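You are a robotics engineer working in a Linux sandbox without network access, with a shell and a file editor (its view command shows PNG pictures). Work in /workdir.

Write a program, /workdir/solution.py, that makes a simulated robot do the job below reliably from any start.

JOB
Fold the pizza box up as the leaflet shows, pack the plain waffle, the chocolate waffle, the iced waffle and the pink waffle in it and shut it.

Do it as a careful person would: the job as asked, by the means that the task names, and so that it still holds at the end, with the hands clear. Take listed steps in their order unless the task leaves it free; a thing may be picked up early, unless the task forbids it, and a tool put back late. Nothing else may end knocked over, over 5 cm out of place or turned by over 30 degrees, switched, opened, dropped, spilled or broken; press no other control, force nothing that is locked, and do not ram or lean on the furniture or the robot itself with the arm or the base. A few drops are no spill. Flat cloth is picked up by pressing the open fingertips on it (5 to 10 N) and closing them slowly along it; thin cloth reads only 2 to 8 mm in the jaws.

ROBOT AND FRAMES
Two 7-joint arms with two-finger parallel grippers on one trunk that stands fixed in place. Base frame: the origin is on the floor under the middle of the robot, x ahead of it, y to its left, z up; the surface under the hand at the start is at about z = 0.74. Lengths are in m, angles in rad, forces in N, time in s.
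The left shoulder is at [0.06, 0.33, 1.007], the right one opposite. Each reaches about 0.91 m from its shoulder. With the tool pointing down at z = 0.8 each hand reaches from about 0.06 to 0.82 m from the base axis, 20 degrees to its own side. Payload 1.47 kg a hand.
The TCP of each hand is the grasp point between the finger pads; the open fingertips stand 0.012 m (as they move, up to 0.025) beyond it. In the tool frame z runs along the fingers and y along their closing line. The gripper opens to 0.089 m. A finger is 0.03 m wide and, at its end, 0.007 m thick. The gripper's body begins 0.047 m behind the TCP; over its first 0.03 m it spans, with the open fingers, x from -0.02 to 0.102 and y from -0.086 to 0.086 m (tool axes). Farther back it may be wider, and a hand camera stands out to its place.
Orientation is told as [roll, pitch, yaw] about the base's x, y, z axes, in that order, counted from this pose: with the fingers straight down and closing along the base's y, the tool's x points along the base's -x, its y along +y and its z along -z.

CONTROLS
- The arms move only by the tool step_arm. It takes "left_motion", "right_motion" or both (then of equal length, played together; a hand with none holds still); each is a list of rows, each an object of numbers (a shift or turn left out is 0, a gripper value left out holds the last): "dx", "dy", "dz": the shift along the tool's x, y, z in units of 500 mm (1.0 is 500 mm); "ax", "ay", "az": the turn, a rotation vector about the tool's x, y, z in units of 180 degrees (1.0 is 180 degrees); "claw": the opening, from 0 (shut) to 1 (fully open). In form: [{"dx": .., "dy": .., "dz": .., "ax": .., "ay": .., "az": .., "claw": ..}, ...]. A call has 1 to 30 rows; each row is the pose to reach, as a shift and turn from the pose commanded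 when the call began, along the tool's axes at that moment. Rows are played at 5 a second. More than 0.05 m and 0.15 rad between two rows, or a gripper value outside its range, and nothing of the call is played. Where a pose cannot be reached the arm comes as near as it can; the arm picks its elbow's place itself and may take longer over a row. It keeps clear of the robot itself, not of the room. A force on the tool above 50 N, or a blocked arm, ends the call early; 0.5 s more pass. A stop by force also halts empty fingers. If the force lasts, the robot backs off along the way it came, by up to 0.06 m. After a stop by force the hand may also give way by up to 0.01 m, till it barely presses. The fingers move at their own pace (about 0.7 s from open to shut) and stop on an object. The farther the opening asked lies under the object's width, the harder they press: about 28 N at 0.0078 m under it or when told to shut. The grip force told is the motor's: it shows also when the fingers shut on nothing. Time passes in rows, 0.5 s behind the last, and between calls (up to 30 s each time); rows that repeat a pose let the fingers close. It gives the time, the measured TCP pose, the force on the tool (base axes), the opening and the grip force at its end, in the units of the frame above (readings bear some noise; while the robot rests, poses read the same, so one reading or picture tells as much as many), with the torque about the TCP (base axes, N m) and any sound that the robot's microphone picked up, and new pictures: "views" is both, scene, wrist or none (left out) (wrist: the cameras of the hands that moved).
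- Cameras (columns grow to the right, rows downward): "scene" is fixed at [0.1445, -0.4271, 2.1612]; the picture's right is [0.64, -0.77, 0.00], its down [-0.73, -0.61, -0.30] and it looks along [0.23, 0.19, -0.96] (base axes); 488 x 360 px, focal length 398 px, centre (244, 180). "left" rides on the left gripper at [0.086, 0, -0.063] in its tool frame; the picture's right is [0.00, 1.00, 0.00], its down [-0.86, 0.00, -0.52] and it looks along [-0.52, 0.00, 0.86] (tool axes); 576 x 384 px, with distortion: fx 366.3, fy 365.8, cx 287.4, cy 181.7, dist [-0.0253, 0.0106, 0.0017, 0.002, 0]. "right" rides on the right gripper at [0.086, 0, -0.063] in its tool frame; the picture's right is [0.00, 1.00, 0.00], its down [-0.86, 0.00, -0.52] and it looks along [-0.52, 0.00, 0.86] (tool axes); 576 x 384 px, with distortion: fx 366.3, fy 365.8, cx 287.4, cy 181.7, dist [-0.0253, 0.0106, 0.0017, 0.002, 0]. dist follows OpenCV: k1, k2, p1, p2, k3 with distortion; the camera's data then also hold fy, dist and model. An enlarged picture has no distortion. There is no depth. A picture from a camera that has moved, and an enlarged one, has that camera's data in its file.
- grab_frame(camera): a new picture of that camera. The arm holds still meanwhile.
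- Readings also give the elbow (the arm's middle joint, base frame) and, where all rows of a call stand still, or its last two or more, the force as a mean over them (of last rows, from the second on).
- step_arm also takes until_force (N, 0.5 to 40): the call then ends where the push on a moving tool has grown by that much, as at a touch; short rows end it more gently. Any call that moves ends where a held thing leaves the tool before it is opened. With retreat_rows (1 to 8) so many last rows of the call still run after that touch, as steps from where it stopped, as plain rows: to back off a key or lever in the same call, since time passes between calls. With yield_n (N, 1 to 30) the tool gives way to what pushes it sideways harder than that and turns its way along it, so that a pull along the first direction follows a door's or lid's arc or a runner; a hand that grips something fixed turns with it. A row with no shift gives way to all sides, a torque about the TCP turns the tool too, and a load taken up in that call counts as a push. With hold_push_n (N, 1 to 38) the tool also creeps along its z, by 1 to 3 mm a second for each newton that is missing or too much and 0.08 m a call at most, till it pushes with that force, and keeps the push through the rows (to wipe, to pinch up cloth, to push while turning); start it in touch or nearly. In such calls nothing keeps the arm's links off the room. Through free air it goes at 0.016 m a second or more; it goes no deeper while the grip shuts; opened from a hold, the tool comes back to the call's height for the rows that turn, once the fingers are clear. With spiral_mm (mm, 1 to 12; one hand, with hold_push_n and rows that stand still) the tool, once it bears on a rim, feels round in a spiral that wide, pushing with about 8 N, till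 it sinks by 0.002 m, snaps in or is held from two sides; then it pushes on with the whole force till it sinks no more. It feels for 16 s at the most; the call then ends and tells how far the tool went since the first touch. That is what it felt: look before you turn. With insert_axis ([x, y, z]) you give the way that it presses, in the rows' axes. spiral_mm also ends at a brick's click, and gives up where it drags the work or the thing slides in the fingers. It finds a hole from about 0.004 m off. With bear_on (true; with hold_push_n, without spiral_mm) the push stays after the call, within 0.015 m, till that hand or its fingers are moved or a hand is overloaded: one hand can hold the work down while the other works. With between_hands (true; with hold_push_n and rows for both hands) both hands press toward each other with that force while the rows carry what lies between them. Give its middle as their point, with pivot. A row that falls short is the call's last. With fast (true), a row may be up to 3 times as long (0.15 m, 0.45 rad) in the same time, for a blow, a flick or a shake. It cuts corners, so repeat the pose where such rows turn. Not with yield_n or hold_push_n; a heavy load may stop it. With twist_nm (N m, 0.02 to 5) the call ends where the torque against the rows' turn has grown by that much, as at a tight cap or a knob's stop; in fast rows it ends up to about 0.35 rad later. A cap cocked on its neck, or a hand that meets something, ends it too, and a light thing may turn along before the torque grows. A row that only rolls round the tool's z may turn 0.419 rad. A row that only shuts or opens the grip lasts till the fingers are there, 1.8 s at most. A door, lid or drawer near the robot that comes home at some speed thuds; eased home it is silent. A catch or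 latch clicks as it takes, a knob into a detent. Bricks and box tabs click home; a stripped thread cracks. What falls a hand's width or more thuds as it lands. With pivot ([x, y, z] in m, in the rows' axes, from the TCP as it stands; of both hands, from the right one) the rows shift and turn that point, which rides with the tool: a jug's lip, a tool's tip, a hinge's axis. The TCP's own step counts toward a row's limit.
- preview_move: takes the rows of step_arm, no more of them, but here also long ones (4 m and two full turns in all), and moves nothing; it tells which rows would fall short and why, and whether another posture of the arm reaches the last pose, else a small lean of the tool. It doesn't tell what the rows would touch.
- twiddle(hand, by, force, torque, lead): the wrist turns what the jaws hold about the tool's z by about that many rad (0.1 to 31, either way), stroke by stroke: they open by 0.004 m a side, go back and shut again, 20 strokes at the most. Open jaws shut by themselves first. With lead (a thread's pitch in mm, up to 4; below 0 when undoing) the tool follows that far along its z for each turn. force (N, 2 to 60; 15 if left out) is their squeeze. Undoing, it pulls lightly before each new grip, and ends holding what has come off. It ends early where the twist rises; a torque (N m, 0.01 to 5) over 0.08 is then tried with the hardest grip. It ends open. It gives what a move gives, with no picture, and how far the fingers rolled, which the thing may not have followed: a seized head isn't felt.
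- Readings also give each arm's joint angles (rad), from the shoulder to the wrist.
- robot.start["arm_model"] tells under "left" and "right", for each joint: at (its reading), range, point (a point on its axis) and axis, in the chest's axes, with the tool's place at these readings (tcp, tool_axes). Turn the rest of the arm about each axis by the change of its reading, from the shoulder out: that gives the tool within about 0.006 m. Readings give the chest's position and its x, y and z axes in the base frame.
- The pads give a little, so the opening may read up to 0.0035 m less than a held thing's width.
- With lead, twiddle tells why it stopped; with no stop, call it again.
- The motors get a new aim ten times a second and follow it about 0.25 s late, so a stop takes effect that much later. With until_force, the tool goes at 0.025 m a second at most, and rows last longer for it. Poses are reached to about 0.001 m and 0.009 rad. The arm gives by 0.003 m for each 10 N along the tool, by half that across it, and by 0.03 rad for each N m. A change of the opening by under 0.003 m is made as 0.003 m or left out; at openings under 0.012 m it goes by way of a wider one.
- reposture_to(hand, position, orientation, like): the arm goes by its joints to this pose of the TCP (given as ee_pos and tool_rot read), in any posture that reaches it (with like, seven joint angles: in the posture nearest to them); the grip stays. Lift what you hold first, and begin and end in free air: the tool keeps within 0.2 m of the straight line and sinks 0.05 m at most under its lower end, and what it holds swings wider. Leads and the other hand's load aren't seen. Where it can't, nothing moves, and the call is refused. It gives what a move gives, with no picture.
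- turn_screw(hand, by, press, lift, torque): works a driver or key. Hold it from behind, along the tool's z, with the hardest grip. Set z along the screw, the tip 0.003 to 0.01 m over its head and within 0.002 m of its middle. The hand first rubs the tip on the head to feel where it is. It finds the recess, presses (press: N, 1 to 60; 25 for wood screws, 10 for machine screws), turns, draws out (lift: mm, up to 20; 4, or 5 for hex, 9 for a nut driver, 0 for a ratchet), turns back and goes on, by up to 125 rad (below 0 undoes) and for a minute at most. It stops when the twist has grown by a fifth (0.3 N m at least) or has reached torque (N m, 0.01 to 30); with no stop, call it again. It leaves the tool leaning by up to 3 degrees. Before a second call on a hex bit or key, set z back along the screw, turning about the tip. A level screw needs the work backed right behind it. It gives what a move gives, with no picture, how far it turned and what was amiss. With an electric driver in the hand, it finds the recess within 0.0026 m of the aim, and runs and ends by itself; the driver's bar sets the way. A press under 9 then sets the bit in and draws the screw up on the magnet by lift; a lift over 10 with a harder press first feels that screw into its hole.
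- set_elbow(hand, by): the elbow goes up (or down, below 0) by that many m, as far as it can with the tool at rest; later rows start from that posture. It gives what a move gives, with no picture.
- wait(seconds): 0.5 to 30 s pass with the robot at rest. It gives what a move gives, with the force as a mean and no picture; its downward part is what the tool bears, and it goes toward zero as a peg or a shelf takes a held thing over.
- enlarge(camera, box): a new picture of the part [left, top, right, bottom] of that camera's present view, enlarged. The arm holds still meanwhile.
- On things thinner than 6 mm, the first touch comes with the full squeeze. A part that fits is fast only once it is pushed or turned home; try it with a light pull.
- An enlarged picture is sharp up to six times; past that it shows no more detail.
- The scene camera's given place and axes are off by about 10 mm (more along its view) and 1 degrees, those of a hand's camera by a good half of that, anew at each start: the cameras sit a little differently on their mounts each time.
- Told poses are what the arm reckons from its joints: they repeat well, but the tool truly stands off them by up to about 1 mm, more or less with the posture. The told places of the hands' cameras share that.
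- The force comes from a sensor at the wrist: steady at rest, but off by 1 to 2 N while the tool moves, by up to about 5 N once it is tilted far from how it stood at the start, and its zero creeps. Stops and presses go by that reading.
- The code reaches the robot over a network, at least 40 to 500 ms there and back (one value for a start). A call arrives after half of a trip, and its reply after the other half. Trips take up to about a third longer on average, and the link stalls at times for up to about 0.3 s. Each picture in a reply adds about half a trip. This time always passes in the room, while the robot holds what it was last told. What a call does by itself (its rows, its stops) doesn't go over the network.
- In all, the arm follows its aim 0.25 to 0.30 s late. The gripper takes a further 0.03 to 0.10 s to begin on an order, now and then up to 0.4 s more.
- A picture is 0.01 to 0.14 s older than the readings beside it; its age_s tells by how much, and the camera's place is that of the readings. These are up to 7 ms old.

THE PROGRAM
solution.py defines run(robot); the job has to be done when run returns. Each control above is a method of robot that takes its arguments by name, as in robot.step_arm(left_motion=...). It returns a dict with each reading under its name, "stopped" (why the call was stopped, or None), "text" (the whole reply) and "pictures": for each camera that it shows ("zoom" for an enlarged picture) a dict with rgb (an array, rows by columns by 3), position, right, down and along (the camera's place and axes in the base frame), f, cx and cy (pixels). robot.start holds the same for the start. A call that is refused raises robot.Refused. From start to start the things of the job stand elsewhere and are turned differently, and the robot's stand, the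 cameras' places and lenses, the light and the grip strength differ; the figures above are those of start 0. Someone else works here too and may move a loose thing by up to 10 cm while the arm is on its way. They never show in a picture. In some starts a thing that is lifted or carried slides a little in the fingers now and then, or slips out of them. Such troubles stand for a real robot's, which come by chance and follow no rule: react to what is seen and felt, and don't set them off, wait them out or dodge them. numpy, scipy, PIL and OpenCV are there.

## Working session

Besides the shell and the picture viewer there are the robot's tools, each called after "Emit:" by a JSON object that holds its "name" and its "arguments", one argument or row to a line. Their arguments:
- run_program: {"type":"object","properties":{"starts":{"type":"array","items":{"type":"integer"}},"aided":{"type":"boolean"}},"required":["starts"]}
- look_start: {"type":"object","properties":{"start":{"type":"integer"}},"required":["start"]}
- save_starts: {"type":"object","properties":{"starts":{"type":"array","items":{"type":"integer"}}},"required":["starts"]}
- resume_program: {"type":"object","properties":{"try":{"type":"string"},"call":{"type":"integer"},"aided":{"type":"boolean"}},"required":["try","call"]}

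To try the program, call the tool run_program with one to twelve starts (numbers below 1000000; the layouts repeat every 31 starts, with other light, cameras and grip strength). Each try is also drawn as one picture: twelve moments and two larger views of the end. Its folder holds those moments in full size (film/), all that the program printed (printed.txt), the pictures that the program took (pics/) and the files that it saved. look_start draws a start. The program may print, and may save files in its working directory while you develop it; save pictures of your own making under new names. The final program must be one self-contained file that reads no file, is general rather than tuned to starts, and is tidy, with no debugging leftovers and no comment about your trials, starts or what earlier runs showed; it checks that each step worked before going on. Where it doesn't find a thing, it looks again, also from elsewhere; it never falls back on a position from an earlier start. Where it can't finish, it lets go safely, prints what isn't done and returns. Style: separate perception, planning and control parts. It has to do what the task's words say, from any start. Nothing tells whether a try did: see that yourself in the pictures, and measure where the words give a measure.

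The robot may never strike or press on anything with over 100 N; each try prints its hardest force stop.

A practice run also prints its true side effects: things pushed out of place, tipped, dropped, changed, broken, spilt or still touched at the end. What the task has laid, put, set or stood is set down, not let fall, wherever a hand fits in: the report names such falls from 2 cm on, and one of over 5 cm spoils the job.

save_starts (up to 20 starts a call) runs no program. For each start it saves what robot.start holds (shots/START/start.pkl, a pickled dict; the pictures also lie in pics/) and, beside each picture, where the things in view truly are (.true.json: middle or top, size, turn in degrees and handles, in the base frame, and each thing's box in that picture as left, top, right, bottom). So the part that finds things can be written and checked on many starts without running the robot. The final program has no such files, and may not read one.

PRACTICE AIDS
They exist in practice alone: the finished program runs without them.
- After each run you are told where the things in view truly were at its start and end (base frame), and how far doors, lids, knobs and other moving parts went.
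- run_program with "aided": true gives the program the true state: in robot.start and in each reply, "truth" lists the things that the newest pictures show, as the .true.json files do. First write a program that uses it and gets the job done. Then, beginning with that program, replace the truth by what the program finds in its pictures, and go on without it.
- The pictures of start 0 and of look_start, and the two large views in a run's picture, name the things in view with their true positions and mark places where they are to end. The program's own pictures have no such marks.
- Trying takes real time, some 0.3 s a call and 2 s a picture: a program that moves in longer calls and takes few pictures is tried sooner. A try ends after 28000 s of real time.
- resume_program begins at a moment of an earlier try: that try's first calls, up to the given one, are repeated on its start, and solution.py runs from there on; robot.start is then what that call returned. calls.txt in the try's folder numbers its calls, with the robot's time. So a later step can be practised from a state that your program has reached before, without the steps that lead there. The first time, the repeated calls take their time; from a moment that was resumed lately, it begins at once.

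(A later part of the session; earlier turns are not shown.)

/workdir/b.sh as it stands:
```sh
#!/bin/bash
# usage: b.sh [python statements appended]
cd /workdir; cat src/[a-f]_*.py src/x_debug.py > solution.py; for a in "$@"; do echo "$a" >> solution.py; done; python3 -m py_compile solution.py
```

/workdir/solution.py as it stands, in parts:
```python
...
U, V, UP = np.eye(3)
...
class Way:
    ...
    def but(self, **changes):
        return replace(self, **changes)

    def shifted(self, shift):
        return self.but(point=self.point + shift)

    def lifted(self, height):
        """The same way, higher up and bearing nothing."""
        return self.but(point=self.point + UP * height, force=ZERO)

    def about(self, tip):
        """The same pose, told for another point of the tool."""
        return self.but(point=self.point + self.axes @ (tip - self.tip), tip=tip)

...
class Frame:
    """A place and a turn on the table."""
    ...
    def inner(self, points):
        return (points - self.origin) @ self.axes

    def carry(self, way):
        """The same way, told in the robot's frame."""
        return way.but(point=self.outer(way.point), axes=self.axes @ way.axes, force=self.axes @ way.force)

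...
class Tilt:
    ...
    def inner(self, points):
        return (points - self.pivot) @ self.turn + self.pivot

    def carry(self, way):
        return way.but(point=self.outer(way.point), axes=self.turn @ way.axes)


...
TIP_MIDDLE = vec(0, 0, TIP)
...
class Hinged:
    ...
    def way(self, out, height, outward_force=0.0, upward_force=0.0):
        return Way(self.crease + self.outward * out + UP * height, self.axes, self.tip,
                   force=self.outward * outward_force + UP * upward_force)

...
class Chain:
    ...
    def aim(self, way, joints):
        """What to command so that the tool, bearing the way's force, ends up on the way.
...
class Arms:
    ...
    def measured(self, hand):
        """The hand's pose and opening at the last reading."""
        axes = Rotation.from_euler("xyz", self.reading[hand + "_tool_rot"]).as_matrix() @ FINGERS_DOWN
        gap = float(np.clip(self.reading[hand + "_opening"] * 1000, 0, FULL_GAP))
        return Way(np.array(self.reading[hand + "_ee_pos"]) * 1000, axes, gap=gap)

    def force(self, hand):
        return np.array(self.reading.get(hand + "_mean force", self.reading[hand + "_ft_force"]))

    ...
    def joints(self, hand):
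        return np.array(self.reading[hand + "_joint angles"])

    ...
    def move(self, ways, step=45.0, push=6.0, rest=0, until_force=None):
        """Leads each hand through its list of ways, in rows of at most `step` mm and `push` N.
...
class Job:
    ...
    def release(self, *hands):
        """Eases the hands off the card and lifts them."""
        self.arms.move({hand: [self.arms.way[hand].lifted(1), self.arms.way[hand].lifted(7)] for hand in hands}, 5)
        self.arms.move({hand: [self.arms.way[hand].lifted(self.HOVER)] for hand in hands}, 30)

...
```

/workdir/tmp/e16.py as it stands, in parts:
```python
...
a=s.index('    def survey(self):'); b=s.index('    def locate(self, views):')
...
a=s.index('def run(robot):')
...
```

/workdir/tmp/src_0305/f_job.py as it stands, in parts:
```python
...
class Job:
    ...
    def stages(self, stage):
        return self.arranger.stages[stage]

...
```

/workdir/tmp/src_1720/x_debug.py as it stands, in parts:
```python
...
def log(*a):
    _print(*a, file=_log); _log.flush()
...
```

View /workdir/tmp/c.png

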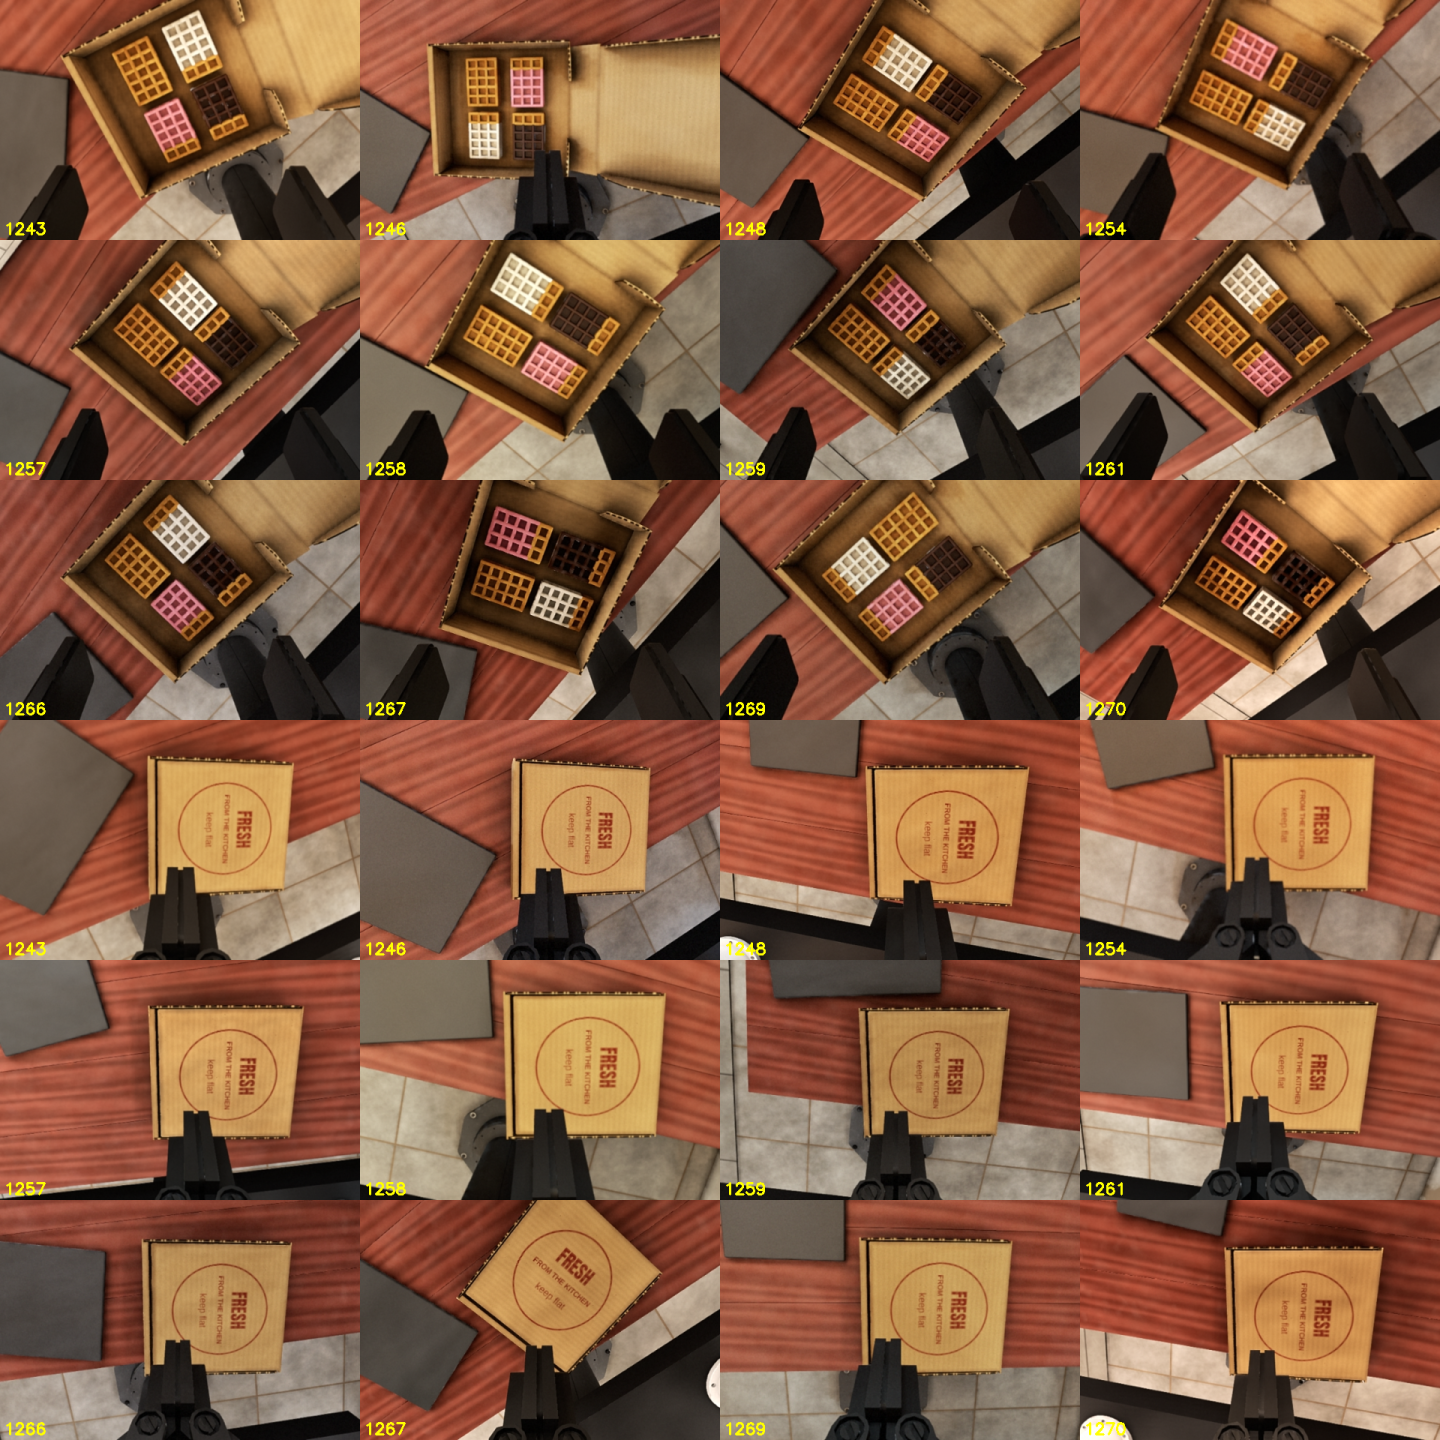

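View /workdir/tmp/a.png

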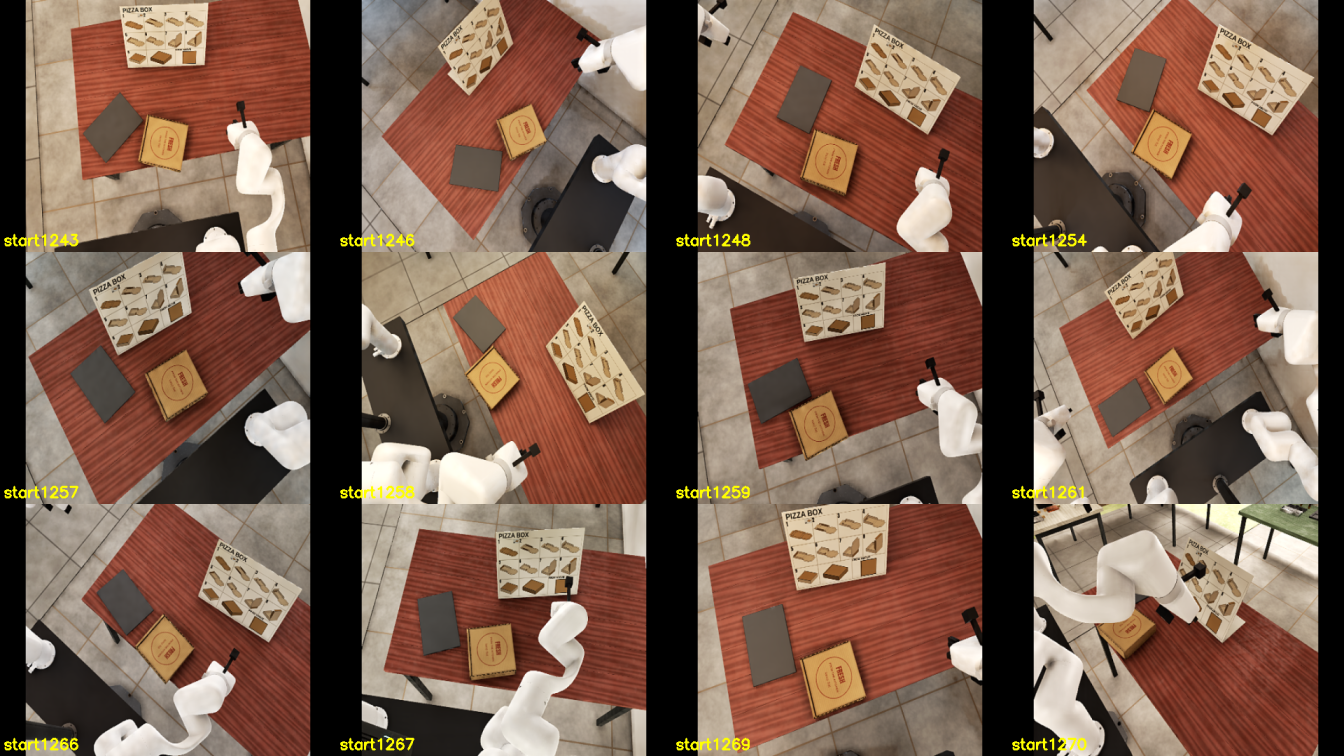

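```bash
cd /workdir && cp solution.py tmp/final_112.py && cat > tmp/t_meet.py <<'E'
RESUME='/workdir/runs/107_start1210/state_1.pkl'
def TEST(job):
    job.box=Frame(530.3,-259.7,7.1); a=job.arms
    step=job.arranger.stages[1][0]
    np.set_printoptions(precision=2)
    def show(t):
        m=a.measured('right'); log(t, 'tip', job.box.inner(m.about(TIP_MIDDLE).point), 'rot', np.degrees(a.reading['right_tool_rot'])[:2], 'F', a.force('right'), 'T', a.reading['right_ft_torque'], 'gap', a.reading['right_opening'], a.joints('right'))
    down=job.box.carry(step.strokes[0].ways['right'][-1])
    a.way['right']=down; a.sent['right']=(down.tcp,down.axes)
    grip=job.box.carry(step.grip).shifted(UP*0.5).but(force=UP*28.7)
    a.way['left']=grip; a.sent['left']=a.chain['left'].aim(grip,a.joints('left'))
    show('down')
    ways=[job.box.carry(w) for w in step.strokes[1].ways['right']]
    for trial,n in enumerate((5,2,3,3,5,5)):
        W={'right':ways[:n],'left':[grip.but(force=grip.force-0.65*w.force*(1,1,0)) for w in ways[:n]]}
        try:
            a.move(W,4,push=3,rest=1); show(f'met {n}')
        except Trouble as t:
            show(f'stopped {n}'); log(str(t)[:60])
            a.move({'left':[grip]},4,push=3)
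        a.move({'right':[ways[0].lifted(0), down.lifted(25)],'left':[grip]},10,push=4)
        a.move({'right':[down]},30); show('down')
    job.release('left','right')
E
./b.sh "$(cat tmp/t_meet.py)"; grep -n "stop\|row 7" runs/112_start1267/calls.txt | head -3
```

```text
(no output)
```

Emit:
{"name": "resume_program", "arguments": {
  "try": "107_start1210",
  "call": 135,
  "aided": true
}}

```text
start 1210: the program ran to its end; ended at 333 s after 22 calls; force stops 2, the hardest at 50 N; side effects: none; picture: runs/113_start1210/film.png
truly, at the start (base frame, m): pizza box middle [0.472, -0.236, 0.741], turned -166.0 degrees; plain waffle middle [0.605, 0.126, 0.757], turned 36.0 degrees; pizza box inside top [0.472, -0.237, 0.743], turned -166.0 degrees; chocolate waffle middle [0.531, 0.078, 0.757], turned 31.0 degrees; iced waffle middle [0.537, 0.23, 0.757], turned 29.0 degrees; pink waffle middle [0.463, 0.182, 0.757], turned 35.0 degrees; pizza box leaflet middle [0.783, -0.3, 0.873], turned -79.0 degrees; waffle board middle [0.534, 0.154, 0.744], turned 33.0 degrees; pizza box left side middle [0.594, -0.206, 0.741], turned to 0.0 degrees (shut 90.0, open 0.0); pizza box left back ear middle [0.624, -0.332, 0.741], turned to 0.0 degrees (shut 90.0, open 0.0); pizza box left front ear middle [0.562, -0.077, 0.741], turned to -0.0 degrees (shut 90.0, open 0.0); pizza box back wall middle [0.503, -0.363, 0.741], turned to -0.0 degrees (shut 90.0, open 0.0); pizza box front wall middle [0.441, -0.108, 0.741], turned to -0.0 degrees (shut 90.0, open 0.0); pizza box left lid wing middle [0.646, -0.46, 0.741], turned to 0.0 degrees (shut 90.0, open 0.0); pizza box wall top middle [0.434, -0.082, 0.741], turned to 0.0 degrees (shut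 90.0, open 0.0); pizza box inner wall middle [0.428, -0.056, 0.741], turned to 0.0 degrees (shut 90.0, open 0.0)
truly, at the end (base frame, m): pizza box middle [0.531, -0.26, 0.742], turned -173.0 degrees; plain waffle middle [0.605, 0.126, 0.757], turned 36.0 degrees; pizza box inside top [0.531, -0.262, 0.743], turned -173.0 degrees; chocolate waffle middle [0.531, 0.078, 0.757], turned 31.0 degrees; pink waffle middle [0.463, 0.182, 0.757], turned 35.0 degrees; pizza box right side middle [0.406, -0.276, 0.742], turned to 1.2 degrees (shut 90.0, open 0.0); pizza box front wall middle [0.514, -0.13, 0.742], turned to 0.0 degrees (shut 90.0, open 0.0); pizza box wall top middle [0.511, -0.103, 0.742], turned to -0.0 degrees (shut 90.0, open 0.0); pizza box left side middle [0.632, -0.247, 0.766], turned to 87.4 degrees (shut 90.0, open 0.0); pizza box right front ear middle [0.39, -0.144, 0.742], turned to 0.0 degrees (shut 90.0, open 0.0); pizza box inner wall middle [0.508, -0.076, 0.742], turned to -0.0 degrees (shut 90.0, open 0.0); pizza box right back ear middle [0.422, -0.405, 0.742], turned to 0.2 degrees (shut 90.0, open 0.0); pizza box back wall middle [0.547, -0.39, 0.741], turned to -0.0 degrees (shut 90.0, open 0.0); pizza box left back ear middle [0.665, -0.368, 0.765], turned to -39.2 degrees (shut 90.0, open 0.0); pizza box leaflet middle [0.783, -0.3, 0.873], turned -79.0 degrees; pizza box right lid wing middle [0.448, -0.532, 0.742], turned to 0.0 degrees (shut 90.0, open 0.0)
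truly, parts that move: pizza box left side turns from 90 (shut) to 0 (open) degrees: 0 at the start, 0 to 87.4 on the way, 87.4 at the end; pizza box left back ear turns from 90 (shut) to 0 (open) degrees: 0 at the start, -39.2 to 0 on the way, -39.2 at the end; pizza box left front ear turns from 90 (shut) to 0 (open) degrees: -0 at the start, -39.1 to -0 on the way, -39.1 at the end; pizza box back wall turns from 90 (shut) to 0 (open) degrees: -0 at the start, -0 to -0 on the way, -0 at the end; pizza box front wall turns from 90 (shut) to 0 (open) degrees: -0 at the start, -0 to -0 on the way, 0 at the end; pizza box left lid wing turns from 90 (shut) to 0 (open) degrees: 0 at the start, 0 to 0 on the way, 0 at the end; pizza box wall top turns from 90 (shut) to 0 (open) degrees: 0 at the start, 0 to 0 on the way, -0 at the end; pizza box inner wall turns from 90 (shut) to 0 (open) degrees: 0 at the start, 0 to 0 on the way, -0 at the end
```

```bash
cd /workdir && cat $(ls -d runs/113*)/log.txt | cut -c1-230 | head -40; cp tmp/final_112.py solution.py
```

```text
down tip [-171.43   24.68    4.3 ] rot [0.11 0.97] F [ 0.1 -0.2 -0.3] T [0.04, 0.01, 0.0] gap 0.0 [-0.73 -0.17  1.06  2.84  0.37  0.39 -0.14]
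   #67 note: stopped in row 7 (right hand): the force on the tool passed its limit at 50 N (the readings are from after the stop); the commanded pose is now the measured one
stopped 5 tip [-168.97   24.03   -0.8 ] rot [0.11 0.11] F [-0.1 -0.2 -0.3] T [0.06, -0.01, 0.0] gap 0.0 [-0.8  -0.11  1.1   2.82  0.27  0.38 -0.07]
a move was stopped in row 7 (right hand): the force on the t
down tip [-171.08   24.04    4.5 ] rot [0.11 1.03] F [ 0.1 -0.2 -0.1] T [0.02, -0.01, 0.0] gap 0.0 [-0.73 -0.16  1.05  2.84  0.36  0.39 -0.13]
met 2 tip [-171.83   23.95   -0.5 ] rot [0.   0.52] F [-1.6 -1.7  9.6] T [0.01, 0.18, 0.07] gap 0.0 [-0.77 -0.12  1.08  2.84  0.3   0.37 -0.09]
down tip [-171.01   24.22    4.4 ] rot [0.11 0.92] F [ 0.  -0.2 -0.4] T [0.04, 0.0, 0.0] gap 0.0 [-0.76 -0.17  1.09  2.83  0.38  0.4  -0.15]
   #74 note: stopped in row 7 (right hand): the force on the tool passed its limit at 50 N (the readings are from after the stop); the commanded pose is now the measured one
stopped 3 tip [-168.29   24.3    -1.1 ] rot [0.   0.23] F [-0.1 -0.4  2.2] T [0.07, 0.03, -0.02] gap 0.0 [-0.83 -0.11  1.13  2.82  0.28  0.38 -0.08]
a move was stopped in row 7 (right hand): the force on the t
down tip [-171.37   24.17    4.6 ] rot [0.11 1.03] F [ 0.  -0.4 -0.3] T [0.06, 0.0, 0.01] gap 0.0 [-0.74 -0.17  1.07  2.84  0.38  0.39 -0.15]
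met 3 tip [-166.86   23.73   -0.9 ] rot [0.23 0.4 ] F [-7.1 -1.7 12. ] T [-0.02, 0.35, 0.0] gap 0.0 [-0.83 -0.1   1.13  2.82  0.25  0.37 -0.07]
down tip [-170.55   24.88    4.7 ] rot [0.11 1.09] F [ 0.1 -0.2  0. ] T [0.03, 0.01, 0.0] gap 0.0 [-0.77 -0.17  1.11  2.83  0.4   0.4  -0.16]
met 5 tip [-163.96   24.38   -0.9 ] rot [0.06 0.86] F [-20.6  -3.9   8.7] T [-0.03, 0.55, 0.01] gap 0.0 [-0.87 -0.1   1.17  2.81  0.26  0.36 -0.07]
down tip [-171.78   24.76    4.4 ] rot [0.06 1.09] F [-0.4 -0.4 -0.3] T [0.06, -0.05, -0.01] gap 0.0 [-0.75 -0.17  1.09  2.84  0.39  0.39 -0.15]
met 5 tip [-164.01   24.2    -0.8 ] rot [0.  0.8] F [-20.1  -4.3   8.8] T [-0.07, 0.56, -0.01] gap 0.0 [-0.85 -0.1   1.15  2.81  0.24  0.36 -0.06]
down tip [-171.44   24.65    4.91] rot [0.  1.2] F [-0.1 -0.5 -0.1] T [0.07, -0.03, -0.01] gap 0.0 [-0.77 -0.18  1.11  2.84  0.42  0.4  -0.18]
end 332.7 fF=-39 fB=-39
```

```bash
cd /workdir && cmp solution.py tmp/final_112.py && echo same && wc -l solution.py src/*.py && awk 'length>120' solution.py | wc -l && grep -n "truth\|open(\|pickle\|imwrite\|\.save(" solution.py | head
```

```text
same
  2234 solution.py
   186 src/a_geometry.py
   105 src/b_model.py
   502 src/c_perception.py
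   701 src/d_planning.py
   251 src/e_control.py
   489 src/f_job.py
    29 src/t_survey.py
   114 src/x_debug.py
  4611 total
0
```

```bash
cd /workdir && grep -n "def meet" -A75 src/e_control.py src/f_job.py | head -140; cat tmp/t_meet.py
```

```text
RESUME='/workdir/runs/107_start1210/state_1.pkl'
def TEST(job):
    job.box=Frame(530.3,-259.7,7.1); a=job.arms
    step=job.arranger.stages[1][0]
    np.set_printoptions(precision=2)
    def show(t):
        m=a.measured('right'); log(t, 'tip', job.box.inner(m.about(TIP_MIDDLE).point), 'rot', np.degrees(a.reading['right_tool_rot'])[:2], 'F', a.force('right'), 'T', a.reading['right_ft_torque'], 'gap', a.reading['right_opening'], a.joints('right'))
    down=job.box.carry(step.strokes[0].ways['right'][-1])
    a.way['right']=down; a.sent['right']=(down.tcp,down.axes)
    grip=job.box.carry(step.grip).shifted(UP*0.5).but(force=UP*28.7)
    a.way['left']=grip; a.sent['left']=a.chain['left'].aim(grip,a.joints('left'))
    show('down')
    ways=[job.box.carry(w) for w in step.strokes[1].ways['right']]
    for trial,n in enumerate((5,2,3,3,5,5)):
        W={'right':ways[:n],'left':[grip.but(force=grip.force-0.65*w.force*(1,1,0)) for w in ways[:n]]}
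        try:
            a.move(W,4,push=3,rest=1); show(f'met {n}')
        except Trouble as t:
            show(f'stopped {n}'); log(str(t)[:60])
            a.move({'left':[grip]},4,push=3)
        a.move({'right':[ways[0].lifted(0), down.lifted(25)],'left':[grip]},10,push=4)
        a.move({'right':[down]},30); show('down')
    job.release('left','right')
```

```bash
cd /workdir && cat src/d_planning.py | sed -n 1,420p
```

```text
# ======================================================================== planning

SHOULDER = {"left": vec(60, 330, 1007), "right": vec(60, -330, 1007)}
EASY_SPAN = {"left": 445, "right": 275}
BRACING_REACH = 730.0
SIGN = {"near": -1, "far": 1}
LID_REST = 28
TIP, TIP_HALF_WIDTH, TIP_HALF_THICKNESS = 25.3, 15.5, 6.3
TIP_MIDDLE = vec(0, 0, TIP)
EYE = vec(86, 0, -63)
EYE_AXES = np.column_stack([V, unit([-0.856, 0, -0.517]), unit([-0.517, 0, 0.856])])


def hand_parts(gap):
    """The hand as boxes in tool axes: (lowest corner, highest corner)."""
    half, tip = gap / 2, fingertip(gap)
    parts = [((-14, -52 - 0.39 * gap, -70), (14, 52 + 0.39 * gap, tip - 60)),
             ((-38, -52, -160), (38, 52, -47)), ((-57, -16, -120), (-33, 16, -80)),
             ((76, -18, -97), (111, 18, -64)), ((38, -10, -125), (90, 10, -90)), ((-48, -48, -300), (48, 48, -160))]
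    for thickness, start, end in ((6.3, 8, 0), (13, 46, 8), (36, 60, 46)):
        parts += [((-15.5, half, tip - start), (15.5, half + thickness, tip - end)),
                  ((-15.5, -half - thickness, tip - start), (15.5, -half, tip - end))]
    return np.array(parts, float)


def hand_points(way, spacing):
    """Points all over the hand."""
    def cloud(low, high):
        ticks = [np.linspace(a, b, int(np.ceil((b - a) / spacing)) + 1) for a, b in zip(low, high)]
        return np.stack(np.meshgrid(*ticks), -1).reshape(-1, 3)

    return np.concatenate([cloud(*part) for part in hand_parts(way.gap)]) @ way.axes.T + way.tcp


def wrist_span(hand, tcp, along):
    """How far the wrist is from the shoulder."""
    flange = tcp - 247 * along - SHOULDER[hand]
    axial = (flange * along).sum(axis=-1)
    radial = np.sqrt(np.maximum((flange ** 2).sum(axis=-1) - axial ** 2, 0))
    return np.hypot(axial, radial - 76)


def spare_reach(hand, tcp, along, least=215.0):
    """By how much the wrist stays within the span that the arm can give it, and out of the other arm's way."""
    span = wrist_span(hand, tcp, along)
    across = np.linalg.norm((tcp - 247 * along - SHOULDER[OTHER[hand]])[..., :2], axis=-1)
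    return np.minimum.reduce([640 - span, span - least, across - 310])


def viewing(eye, target, top, gap=0.0):
    """The way that has the hand's camera at `eye`, looking at `target` with `top` upward in the picture."""
    along = unit(target - eye)
    down = unit(along * (top @ along) - top)
    return Way(eye, np.column_stack([np.cross(down, along), down, along]) @ EYE_AXES.T, EYE, gap)


def watching(hand, target, top, height=380.0, aside=ZERO, gap=0.0, rolls=(0,)):
    """The hand's camera above `target`, or as nearly so as the arm is at ease, with the first roll that will do."""
    outward = unit((target - SHOULDER[hand]) * (1, 1, 0))
    ways = [viewing(target + aside + UP * height + outward * shift, target, turn_by(-UP * SIDE[hand] * roll) @ top, gap)
            for roll in rolls for shift in sorted(range(-480, 240, 30), key=abs)]
    return max(ways, key=lambda way: min(spare_reach(hand, way.tcp, way.axes[:, 2], EASY_SPAN[hand]), 25))


def resting(hand):
    """Where a hand waits: high over its own side of the table."""
    return watching(hand, vec(500, SIDE[hand] * 440, TABLE_Z), U, 450)


def lean_and_roll(hand, way):
    """The tool's lean (a rotation vector in the upright tool's axes) and its camera's turn from pointing outward."""
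    across = np.cross(-UP, way.axes[:, 2])
    sine = np.linalg.norm(across)
    lean = across / max(sine, 1e-9) * np.degrees(np.arctan2(sine, -way.axes[2, 2]))
    upright = turn_by(-lean) @ way.axes
    return lean @ upright, wrap(angle_of(upright[:, 0]) - angle_of(way.tcp - SHOULDER[hand]))


def raised(way, height):
    """The way, lifted if need be to that height over the table."""
    return way.about(ZERO).lifted(max(0.0, TABLE_Z + height - way.tcp[2]))


def within_reach(hand, way):
    """The way, drawn in toward the shoulder if the arm would be stretched."""
    excess = max(0.0, wrist_span(hand, way.tcp, way.axes[:, 2]) - 622)
    return way.shifted(-1.15 * excess * unit((way.tcp - SHOULDER[hand]) * (1, 1, 0)))


def route(hand, here, goal, height):
    """Up to `height` over the table, across and down, with the wrist rolling the way that its stops allow."""
    start, end = raised(here, height), raised(goal, height)
    (first_lean, first_roll), (last_lean, last_roll) = lean_and_roll(hand, start), lean_and_roll(hand, end)
    roll, lean = last_roll - first_roll, last_lean - first_lean
    count = int(max(abs(roll) / 40, np.linalg.norm(lean) / 15, np.linalg.norm(end.point - start.point) / 130)) + 1
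    ways = [start]
    for share in np.arange(1, count + 1) / count:
        way = start.toward(end, share)
        camera_side = vec(*heading(angle_of(way.point - SHOULDER[hand]) + first_roll + roll * share), 0)
        ways.append(way.but(axes=tool_axes(-UP, camera_side) @ turn_by(first_lean + lean * share)))
    return [within_reach(hand, way) for way in ways] + [goal]


@dataclass(frozen=True)
class Stroke:
    """Ways for one or both hands, played in rows of `step` mm, with that share of the force in the pinning hand.

    What is felt at its end is put to use: `feels_edge` finds where a cut edge really is, `bears_edge` checks that the
    finger still bears it, `feels_card` that the jaws hold the card, and `runs_free` that the left hand isn't held up.
    """
    ways: dict
    step: float
    pinning: float = 1.0
    feels_edge: bool = False
    bears_edge: bool = False
    feels_card: bool = False
    runs_free: bool = False


@dataclass(frozen=True)
class Step:
    """One fold: `worker` plays the strokes while the other hand pins the box down with `grip`.

    A stretched arm can't brace hard, so a grip is best kept within `grip_reach` of its shoulder.
    The result is checked from over the box at `seen_from` along v; without that, the strokes have checked it by feel.
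    A step that latches is done only when so many `clicks` have been heard; one that `settles` may be done though
    broken off. One that `snags` may only look done, and has failed if it has shoved the box along.
    The `mending` strokes finish a step that was left nearly done.
    """
    name: str
    worker: str
    grip: Way
    strokes: list
    result: dict
    seen_from: float = 0.0
    grip_reach: float = np.inf
    clicks: int = 0
    settles: bool = False
    snags: bool = False
    mending: list = None


def pin(hand, u, v, press, lean):
    """The fingertip pressed into the card, with the hand leaning to its own side and so out of the way."""
    toward = V * SIDE[hand]
    if lean > 36:
        return Way(vec(u, v, 0), leaning(lean, toward, -toward), vec(-TIP_HALF_WIDTH, 0, TIP), force=UP * press)
    return Way(vec(u, v, 0), leaning(lean, toward, U), vec(0, -SIDE[hand] * TIP_HALF_THICKNESS, TIP), force=UP * press)


class Hinged:
    """Ways for the narrow side of the right hand's shut fingers at a panel that is hinged on the table."""
    YIELD_MOMENT = 330.0

    def __init__(self, crease, outward, width, camera_side, dodge=0):
        self.crease, self.outward, self.width = vec(*crease, 0), outward, width
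        self.axes = turn_by(U * dodge) @ leaning(1, outward, camera_side)
        self.tip = vec(-(outward @ camera_side) * TIP_HALF_WIDTH, TIP_HALF_THICKNESS * (dodge > 0), TIP)

    def way(self, out, height, outward_force=0.0, upward_force=0.0):
        return Way(self.crease + self.outward * out + UP * height, self.axes, self.tip,
                   force=self.outward * outward_force + UP * upward_force)

    def arc(self, angle, radius, aside, edgewise=0.0, bending=0.0):
        along, across = heading(angle), heading(angle - 90)
        return self.way(*(radius * along + aside * across + (0, CARD / 2)), *(edgewise * along + bending * across))

    def meet(self, press):
        """Firmly down on the table beside the cut edge, so as not to ride up over it, and hard against that edge."""
        edge = self.width
        return [self.way(edge + 6, 0), self.way(edge + 6, 0, 0, 6), self.way(edge, 0, 3, 6),
                self.way(edge, 0, press / 2, 6), self.way(edge, 0, press, 4)]

    def lift(self, press, top):
        """Takes the edge up by friction, far enough for the finger to get under it afterwards."""
        bending = self.YIELD_MOMENT / self.width
        return [self.arc(angle, self.width, 1.2, press, bending * min(angle / 18, 1))
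                for angle in (4, 10, 18, 27, 36, top)]

    def leave(self):
        return self.way(self.width + 6, self.width * 0.71)

    def on_face(self, angle, load):
        radius = self.width * np.interp(angle, (90, 120), (0.68, 0.88))
        moment = load * np.interp(angle, (135, 140, 146, 155), (200, 400, 800, 1100))
        return self.arc(angle, radius, CARD / 2, 0, moment / radius)

    def sweep(self, top):
        """From under the edge over to `top`, well past where the crease is to come to rest."""
        ways, push = [self.way(self.width - 2, 3)], 0.8 * self.YIELD_MOMENT / self.width
        for angle in (30, 45, 60, 75):
            cos, sin = heading(angle)
            ways.append(self.way(self.width * cos + 1.5 * sin, self.width * (sin - 0.3), push))
        return ways + [self.on_face(angle, 1) for angle in (90, 105, 120, 135, 140, 146, 155, top)]

    def retreat(self, top):
        return [self.on_face(angle, 0) for angle in (140, 120, 105, 90) if angle < top] + [self.way(self.width + 6, 30)]


def right_stroke(ways, step, **options):
    return Stroke({"right": ways}, step, **options)


def tipping_up(panel, press, top=45, by_feel=False):
    """The strokes that leave a flat panel's edge standing off the table."""
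    return [right_stroke([panel.way(panel.width + 6, 70), panel.way(panel.width + 6, 5)], 30),
            right_stroke(panel.meet(press), 4, feels_edge=True),
            right_stroke(panel.lift(press, top), 3, bears_edge=by_feel),
            right_stroke([panel.leave()], 5)]


def raise_panel(name, grip, lifted, swept, press, top, rest):
    """Tips a panel up and sweeps it over to `top`, from where it springs back to `rest`."""
    strokes = [*tipping_up(lifted, press),
               right_stroke([swept.way(swept.width + 6, 3)], 30),
               right_stroke(swept.sweep(top), 6),
               right_stroke(swept.retreat(top) + [swept.way(swept.width + 6, 70)], 14)]
    grip_reach = BRACING_REACH if lifted.outward[0] < 0 else np.inf
    return Step(name, "right", grip, strokes, {name: rest}, grip.point[1], grip_reach)


def side_step(which, lean):
    """Stands a side up; the sweep leaves its two ears splayed outward."""
    s = SIGN[which]
    step = raise_panel(which + " side", pin("left", 0, 50, 28, lean), Hinged((s * HALF_WIDTH, 24), s * U, WALL, U),
                       Hinged((s * HALF_WIDTH, -40), s * U, WALL, U, 8), 20, 163, 88)
    return replace(step, result={**step.result, which + " front ear": -41, which + " back ear": -41})


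def wing_step(which, lean):
    """Stands one of the lid's wings up while the lid lies on the table."""
    s = SIGN[which]
    return raise_panel(which + " wing", pin("left", min(s * 25, 0), -220, 27, lean),
                       Hinged((s * LID_HALF_WIDTH, -250), s * U, WING, U),
                       Hinged((s * LID_HALF_WIDTH, -300), s * U, WING, U, 8), 21, 172, 98)


def lid_edge_step(lean):
    """Tips the flap up just enough for a finger to get under the lid; it is folded later, with the wings."""
    flap = Hinged((0, FLAP_CREASE), -V, FLAP, -V)
    strokes = tipping_up(flap, 20, 42, by_feel=True) + [right_stroke([flap.way(FLAP + 6, 70)], 30)]
    return Step("lid's edge", "right", pin("left", 0, -220, 25, lean), strokes, {"flap": 18}, None)


def ear_step(which, end, lean):
    """Swings an ear in round its upright crease, and then sets the side that it hangs on upright again.

    While a front ear passes its tab slot, the finger rubs upward and toward the crease, so that the ear can't dip in.
    """
    s, t = SIGN[which], 1 if end == "front" else -1
    worker = "left" if t > 0 else "right"
    grip = pin("right", 0, -70, 22, 28) if t > 0 else pin("left", 0, 15, 22, 26)
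    axes = leaning(lean, unit([-1, t, 0]), U)
    finger = np.array([(x, y, z) for x in (-15.5, 15.5) for y, z in ((-8, 0), (8, 0), (-8, -30), (8, -30))]) @ axes.T

    def pushing(angle, clear=0):
        cos, sin = heading(angle)
        along, normal = vec(-s * sin, t * cos, 0), vec(s * cos, t * sin, 0)
        weights = np.exp(-(finger @ normal) / 4)
        radius = np.interp(angle, (60, 75, 90, 105, 126, 147), (50, 41, 27, 17, 30, 38)) if t > 0 else 38
        height = np.interp(angle, (45, 105, 147), (16, 28, 24)) if t > 0 else 22
        contact = vec(s * 103, t * EAR_CREASE, height) + radius * along + (CARD / 2 + clear) * normal
        return Way(contact - weights @ finger / weights.sum() * (1, 1, 0), axes, TIP_MIDDLE)

    def stroke(ways, step):
        return Stroke({worker: ways}, step)

    start = pushing(-45, 14)
    back = [pushing(angle) for angle in (141, 114, 87, 60)]
    strokes = [stroke([start.lifted(50), start], 30),
               stroke([pushing(angle) for angle in (*range(-45, 91, 15), 105, 126, 147, 168, 168)], 8),
               stroke(back + [back[-1].lifted(50)], 15)]
    if t > 0:
        nudge = Way(vec(s * (HALF_WIDTH - 3 + TIP_HALF_WIDTH), 70, 31), axes, TIP_MIDDLE)
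        beside = nudge.shifted(s * U * 28)
        strokes += [stroke([beside.lifted(40), beside], 30), stroke([nudge, nudge], 6),
                    stroke([beside, beside.lifted(40)], 30)]
    name = f"{which} {end} ear"
    return Step(name, worker, grip, strokes, {name: 90}, 30 if t > 0 else 15, snags=True)


def front_point(wall, top, inner, radius, aside):
    """(v, z) of a point on the inner wall, `radius` from its crease, for those three crease angles."""
    angle = wall + top + inner
    crease = vec(HALF_LENGTH, CARD / 2) + WALL * heading(wall) + WALL_TOP * heading(wall + top)
    return crease + radius * heading(angle) + aside * heading(angle - 90)


def front_step():
    """Stands the front wall up, rolls its inner wall over the ears and presses the tabs into their slots."""
    grip = pin("right", 0, -70, 31, 36)

    def finger(place, edge, force=(0, 0), lean=1):
        return Way(vec(0, *place), leaning(lean, V, -V), vec(edge * TIP_HALF_WIDTH, 0, TIP), force=vec(0, *force))

    def stroke(ways, step, **options):
        return Stroke({"left": ways}, step, **options)

    def lifting(angle):
        top = min(angle / 2, 14 - max(angle - 28, 0) * 0.15)
        force = 18 * heading(angle) + 6.6 * min(angle / 30, 1) * heading(angle - 90)
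        return finger(front_point(0, top, angle - top, INNER_WALL, 1.2), 1, force)

    def under(wall, top, inner):
        place = front_point(wall, top, inner, INNER_WALL, 1.5) - 10 * heading(max(wall + top + inner, 72))
        return finger(place, 1, (2.5, -1.5), 20)

    def on(wall, top, inner, radius, press, lean, edge, direction):
        return finger(front_point(wall, top, inner, radius, 1.5), edge, press * heading(direction), lean)

    def on_top(height, press=0):
        return finger((101, height), 0, (0, press), 0)

    edge = INNER_CREASE + INNER_WALL
    return Step("front wall", "left", grip, [
        stroke([finger((edge + 6, 70), 1), finger((edge + 6, 5), 1)], 30),
        stroke([finger((edge + 6, 0), 1), finger((edge + 6, 0), 1, (0, 6)), finger((edge, 0), 1, (3, 6)),
                finger((edge, 0), 1, (9, 6)), finger((edge, 0), 1, (18, 4))], 4, feels_edge=True),
        stroke([lifting(angle) for angle in (4, 10, 18, 28, 38, 48, 57)], 3),
        stroke([finger((edge, 36), 1), finger((edge + 6, 20), 1, lean=8), finger((edge + 6, 7), 1, lean=8)], 8),
        stroke([finger((edge - 4, 7), 1, lean=8), under(4, 4, 26), under(8, 5, 31), under(18, 7, 36),
                under(30, 7, 38)], 5),
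        stroke([on(48, 8, 38, 36, 2.5, 25, 1, 10), on(70, 8, 38, 36, 2.5, 25, 1, 20),
                on(91, 9, 38, 36, 3.5, 25, 1, 30)], 7),
        stroke([on(91, 14, 49, 5.5, 14, 25, -1, 64), on(91, 20, 44, 5.5, 22, 25, -1, 65)], 3),
        stroke([on(91, 35, 36, 5.5, 20, 25, -1, 72), on(91, 50, 34, 5.5, 16, 22, -1, 85),
                on(91, 70, 33, 6, 14, 18, -1, 90), on(91, 88, 33, 7, 13, 14, -1, 90)], 2),
        stroke([on(91, 95, 40, 13, 11, 8, -1, 100), on(91, 98, 50, 22, 9, 2, -1, 118),
                on(91, 98, 58, 32, 6, -3, -1, 135), finger((80, 5), -1, (-6, 1), -5)], 3),
        stroke([finger((v, 5.5), -1, (-press, -0.25 * press), -5)
                for v, press in ((82, 12), (84, 17), (88, 21), (93, 22), (97, 22))], 1.2, pinning=0.78),
        stroke([finger((95, 5.5), -1, lean=-5), finger((90, 15), -1, lean=0), finger((90, 60), -1, lean=0),
                on_top(60)], 10),
        stroke([on_top(51.5), on_top(51.5, 32)], 3),
        stroke([on_top(52), on_top(75)], 10)], {"front wall": 90, "wall top": 90, "inner wall": 90}, -70, clicks=2)


def lid_point(wall, lid, radius, aside):
    """A point on the lid's middle line, `radius` from its crease, for those two crease angles."""
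    crease = vec(-HALF_LENGTH, CARD / 2) + WALL * heading(180 - wall)
    return vec(0, *(crease + radius * heading(180 - wall - lid) + aside * heading(270 - wall - lid)))


def on_flap(wall, lid, gap=0.0, back=0.0, pull=0.0, lean=None):
    """The jaws round the flap, which serves as the lid's handle."""
    axes = leaning(-20 + 0.68 * (wall + lid) if lean is None else lean, V, U)
    force = vec(0, *(-pull * heading(180 - wall - lid)))
    return Way(lid_point(wall, lid, LID_LENGTH, 0), axes, vec(0, 0, 34 + back), gap, force)


def back_wall_step(lean):
    """Stands the back wall up by the lid's edge. Then lays the lid down for the wings, folding the flap on the way."""
    def level(wall, lid, **options):
        return on_flap(wall, lid, lean=np.interp(wall + lid, (0, 97), (-lean, 38)), **options)

    def scooping(out, height):
        return Way(vec(0, FLAP_CREASE - out, height), leaning(-lean, V, U), vec(0, 12, fingertip(24)), 24)

    return Step("back wall", "right", pin("left", 0, 15, 18, 26), [
        right_stroke([scooping(52, 60), scooping(52, 20)], 30),
        right_stroke([scooping(52, 6), scooping(20, 6), level(2, 1, gap=24)], 8),
        right_stroke([level(2, 1)] * 3 + [level(wall, lid, pull=2) for wall, lid in ((4, 3), (10, 7), (20, 8), (30, 7))]
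                     + [level(wall, 5, pull=1) for wall in (45, 60, 75, 92, 92)], 15, feels_card=True),
        right_stroke([on_flap(wall, 0) for wall in (75, 60, 45, 30, 15)]
                     + [on_flap(0, 0, lean=-5), on_flap(0, 0, lean=8)], 25),
        right_stroke([on_flap(0, 0, 44, lean=0), on_flap(0, 0, 49, lean=0), on_flap(0, 0, 49, 70, lean=0)], 15)],
        {"flap": 47, "back wall": 4}, -200, settles=True)


def lid_step():
    """Stands the lid up again by its flap, and leaves it leaning back."""
    return Step("lid", "right", pin("left", 0, 15, 18, 26), [
        right_stroke([on_flap(0, 0, 49, 80), on_flap(0, 0, 49, 40)], 30),
        right_stroke([on_flap(0, 0, 49)] + [on_flap(0, 0)] * 3, 15),
        right_stroke([on_flap(wall, lid, pull=2) for wall, lid in ((4, 3), (10, 7), (20, 8), (30, 7))]
                     + [on_flap(wall, 5, pull=1) for wall in (45, 60, 75, 92, 92)], 15, feels_card=True),
        right_stroke([on_flap(wall, 0) for wall in (75, 60, 45, 35)], 25),
        right_stroke([on_flap(35, 0, 44), on_flap(35, 0, 49), on_flap(35, 0, 49, 60)], 15)],
        {"back wall": LID_REST}, -200, settles=True)


def shut_step(sideways):
    """The right hand pushes the lid over, against the left as a stop; the left then tucks the flap in."""
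    def tilted(lean, camera_side):
        return turn_by(-V * sideways) @ leaning(lean, V, camera_side)

    def pusher(point, lean, force=ZERO):
        return Way(point, leaning(lean, V, U), vec(0, -TIP_HALF_THICKNESS, TIP), force=force)

    def over(lid, radius):
        return pusher(lid_point(91, lid, radius, 1.5), -45, vec(0, *(1.5 * heading(180 - lid))))

    def stop(v, height=42):
        return Way(vec(0, v, height), leaning(42, V, U), vec(0, TIP_HALF_THICKNESS, TIP))

    def tucking(ajar, radius, press=0):
        return Way(lid_point(90, 90 - ajar, radius, -20), tilted(21 - ajar, U), vec(0, -30, fingertip(60)), 60,
                   vec(0, *(press * heading(ajar))))

    def pressing(ajar, press=0):
        return Way(lid_point(90, 90 - ajar, 160, 1.5), tilted(-8 - ajar, U), vec(0, 34, fingertip(60)), 60, UP * press)

    def backed(ways, step, **options):
        backing = [behind.but(force=-0.8 * way.force * (1, 1, 0)) for way in ways]
        return Stroke({"left": ways, "right": backing}, step, **options)

    def tucking_in(ajar):
        """Bears the lid down to `ajar` and pushes the flap in, then leads it over the front wall and down behind it."""
        return [Stroke({"left": [tucking(45, 235).lifted(30), tucking(45, 235)]}, 40),
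                Stroke({"left": [tucking(35, 232), tucking(25, 232)]}, 12),
                right_stroke([pusher(vec(0, v, z), -50) for v, z in ((-100, 100), (-135, 60), (-125, 35))]
                             + [behind], 15),
                backed([tucking(ajar + 1, 232)], 12),
                backed([tucking(ajar, 215, 1), tucking(ajar, 206, 4), tucking(ajar, 200, 6), tucking(16, 197, 7),
                        tucking(11, 197, 7), tucking(8, 199, 5), tucking(8, 212)], 3, runs_free=True),
                backed([pressing(8), pressing(4, 1), pressing(0, 2)], 5),
                backed([pressing(0).lifted(60)], 12),
                right_stroke([behind.shifted(-30 * V), behind.shifted(vec(0, -70, 110))], 30)]

    outside = lid_point(LID_REST, 0, LID_LENGTH, 0) - 30 * V
```

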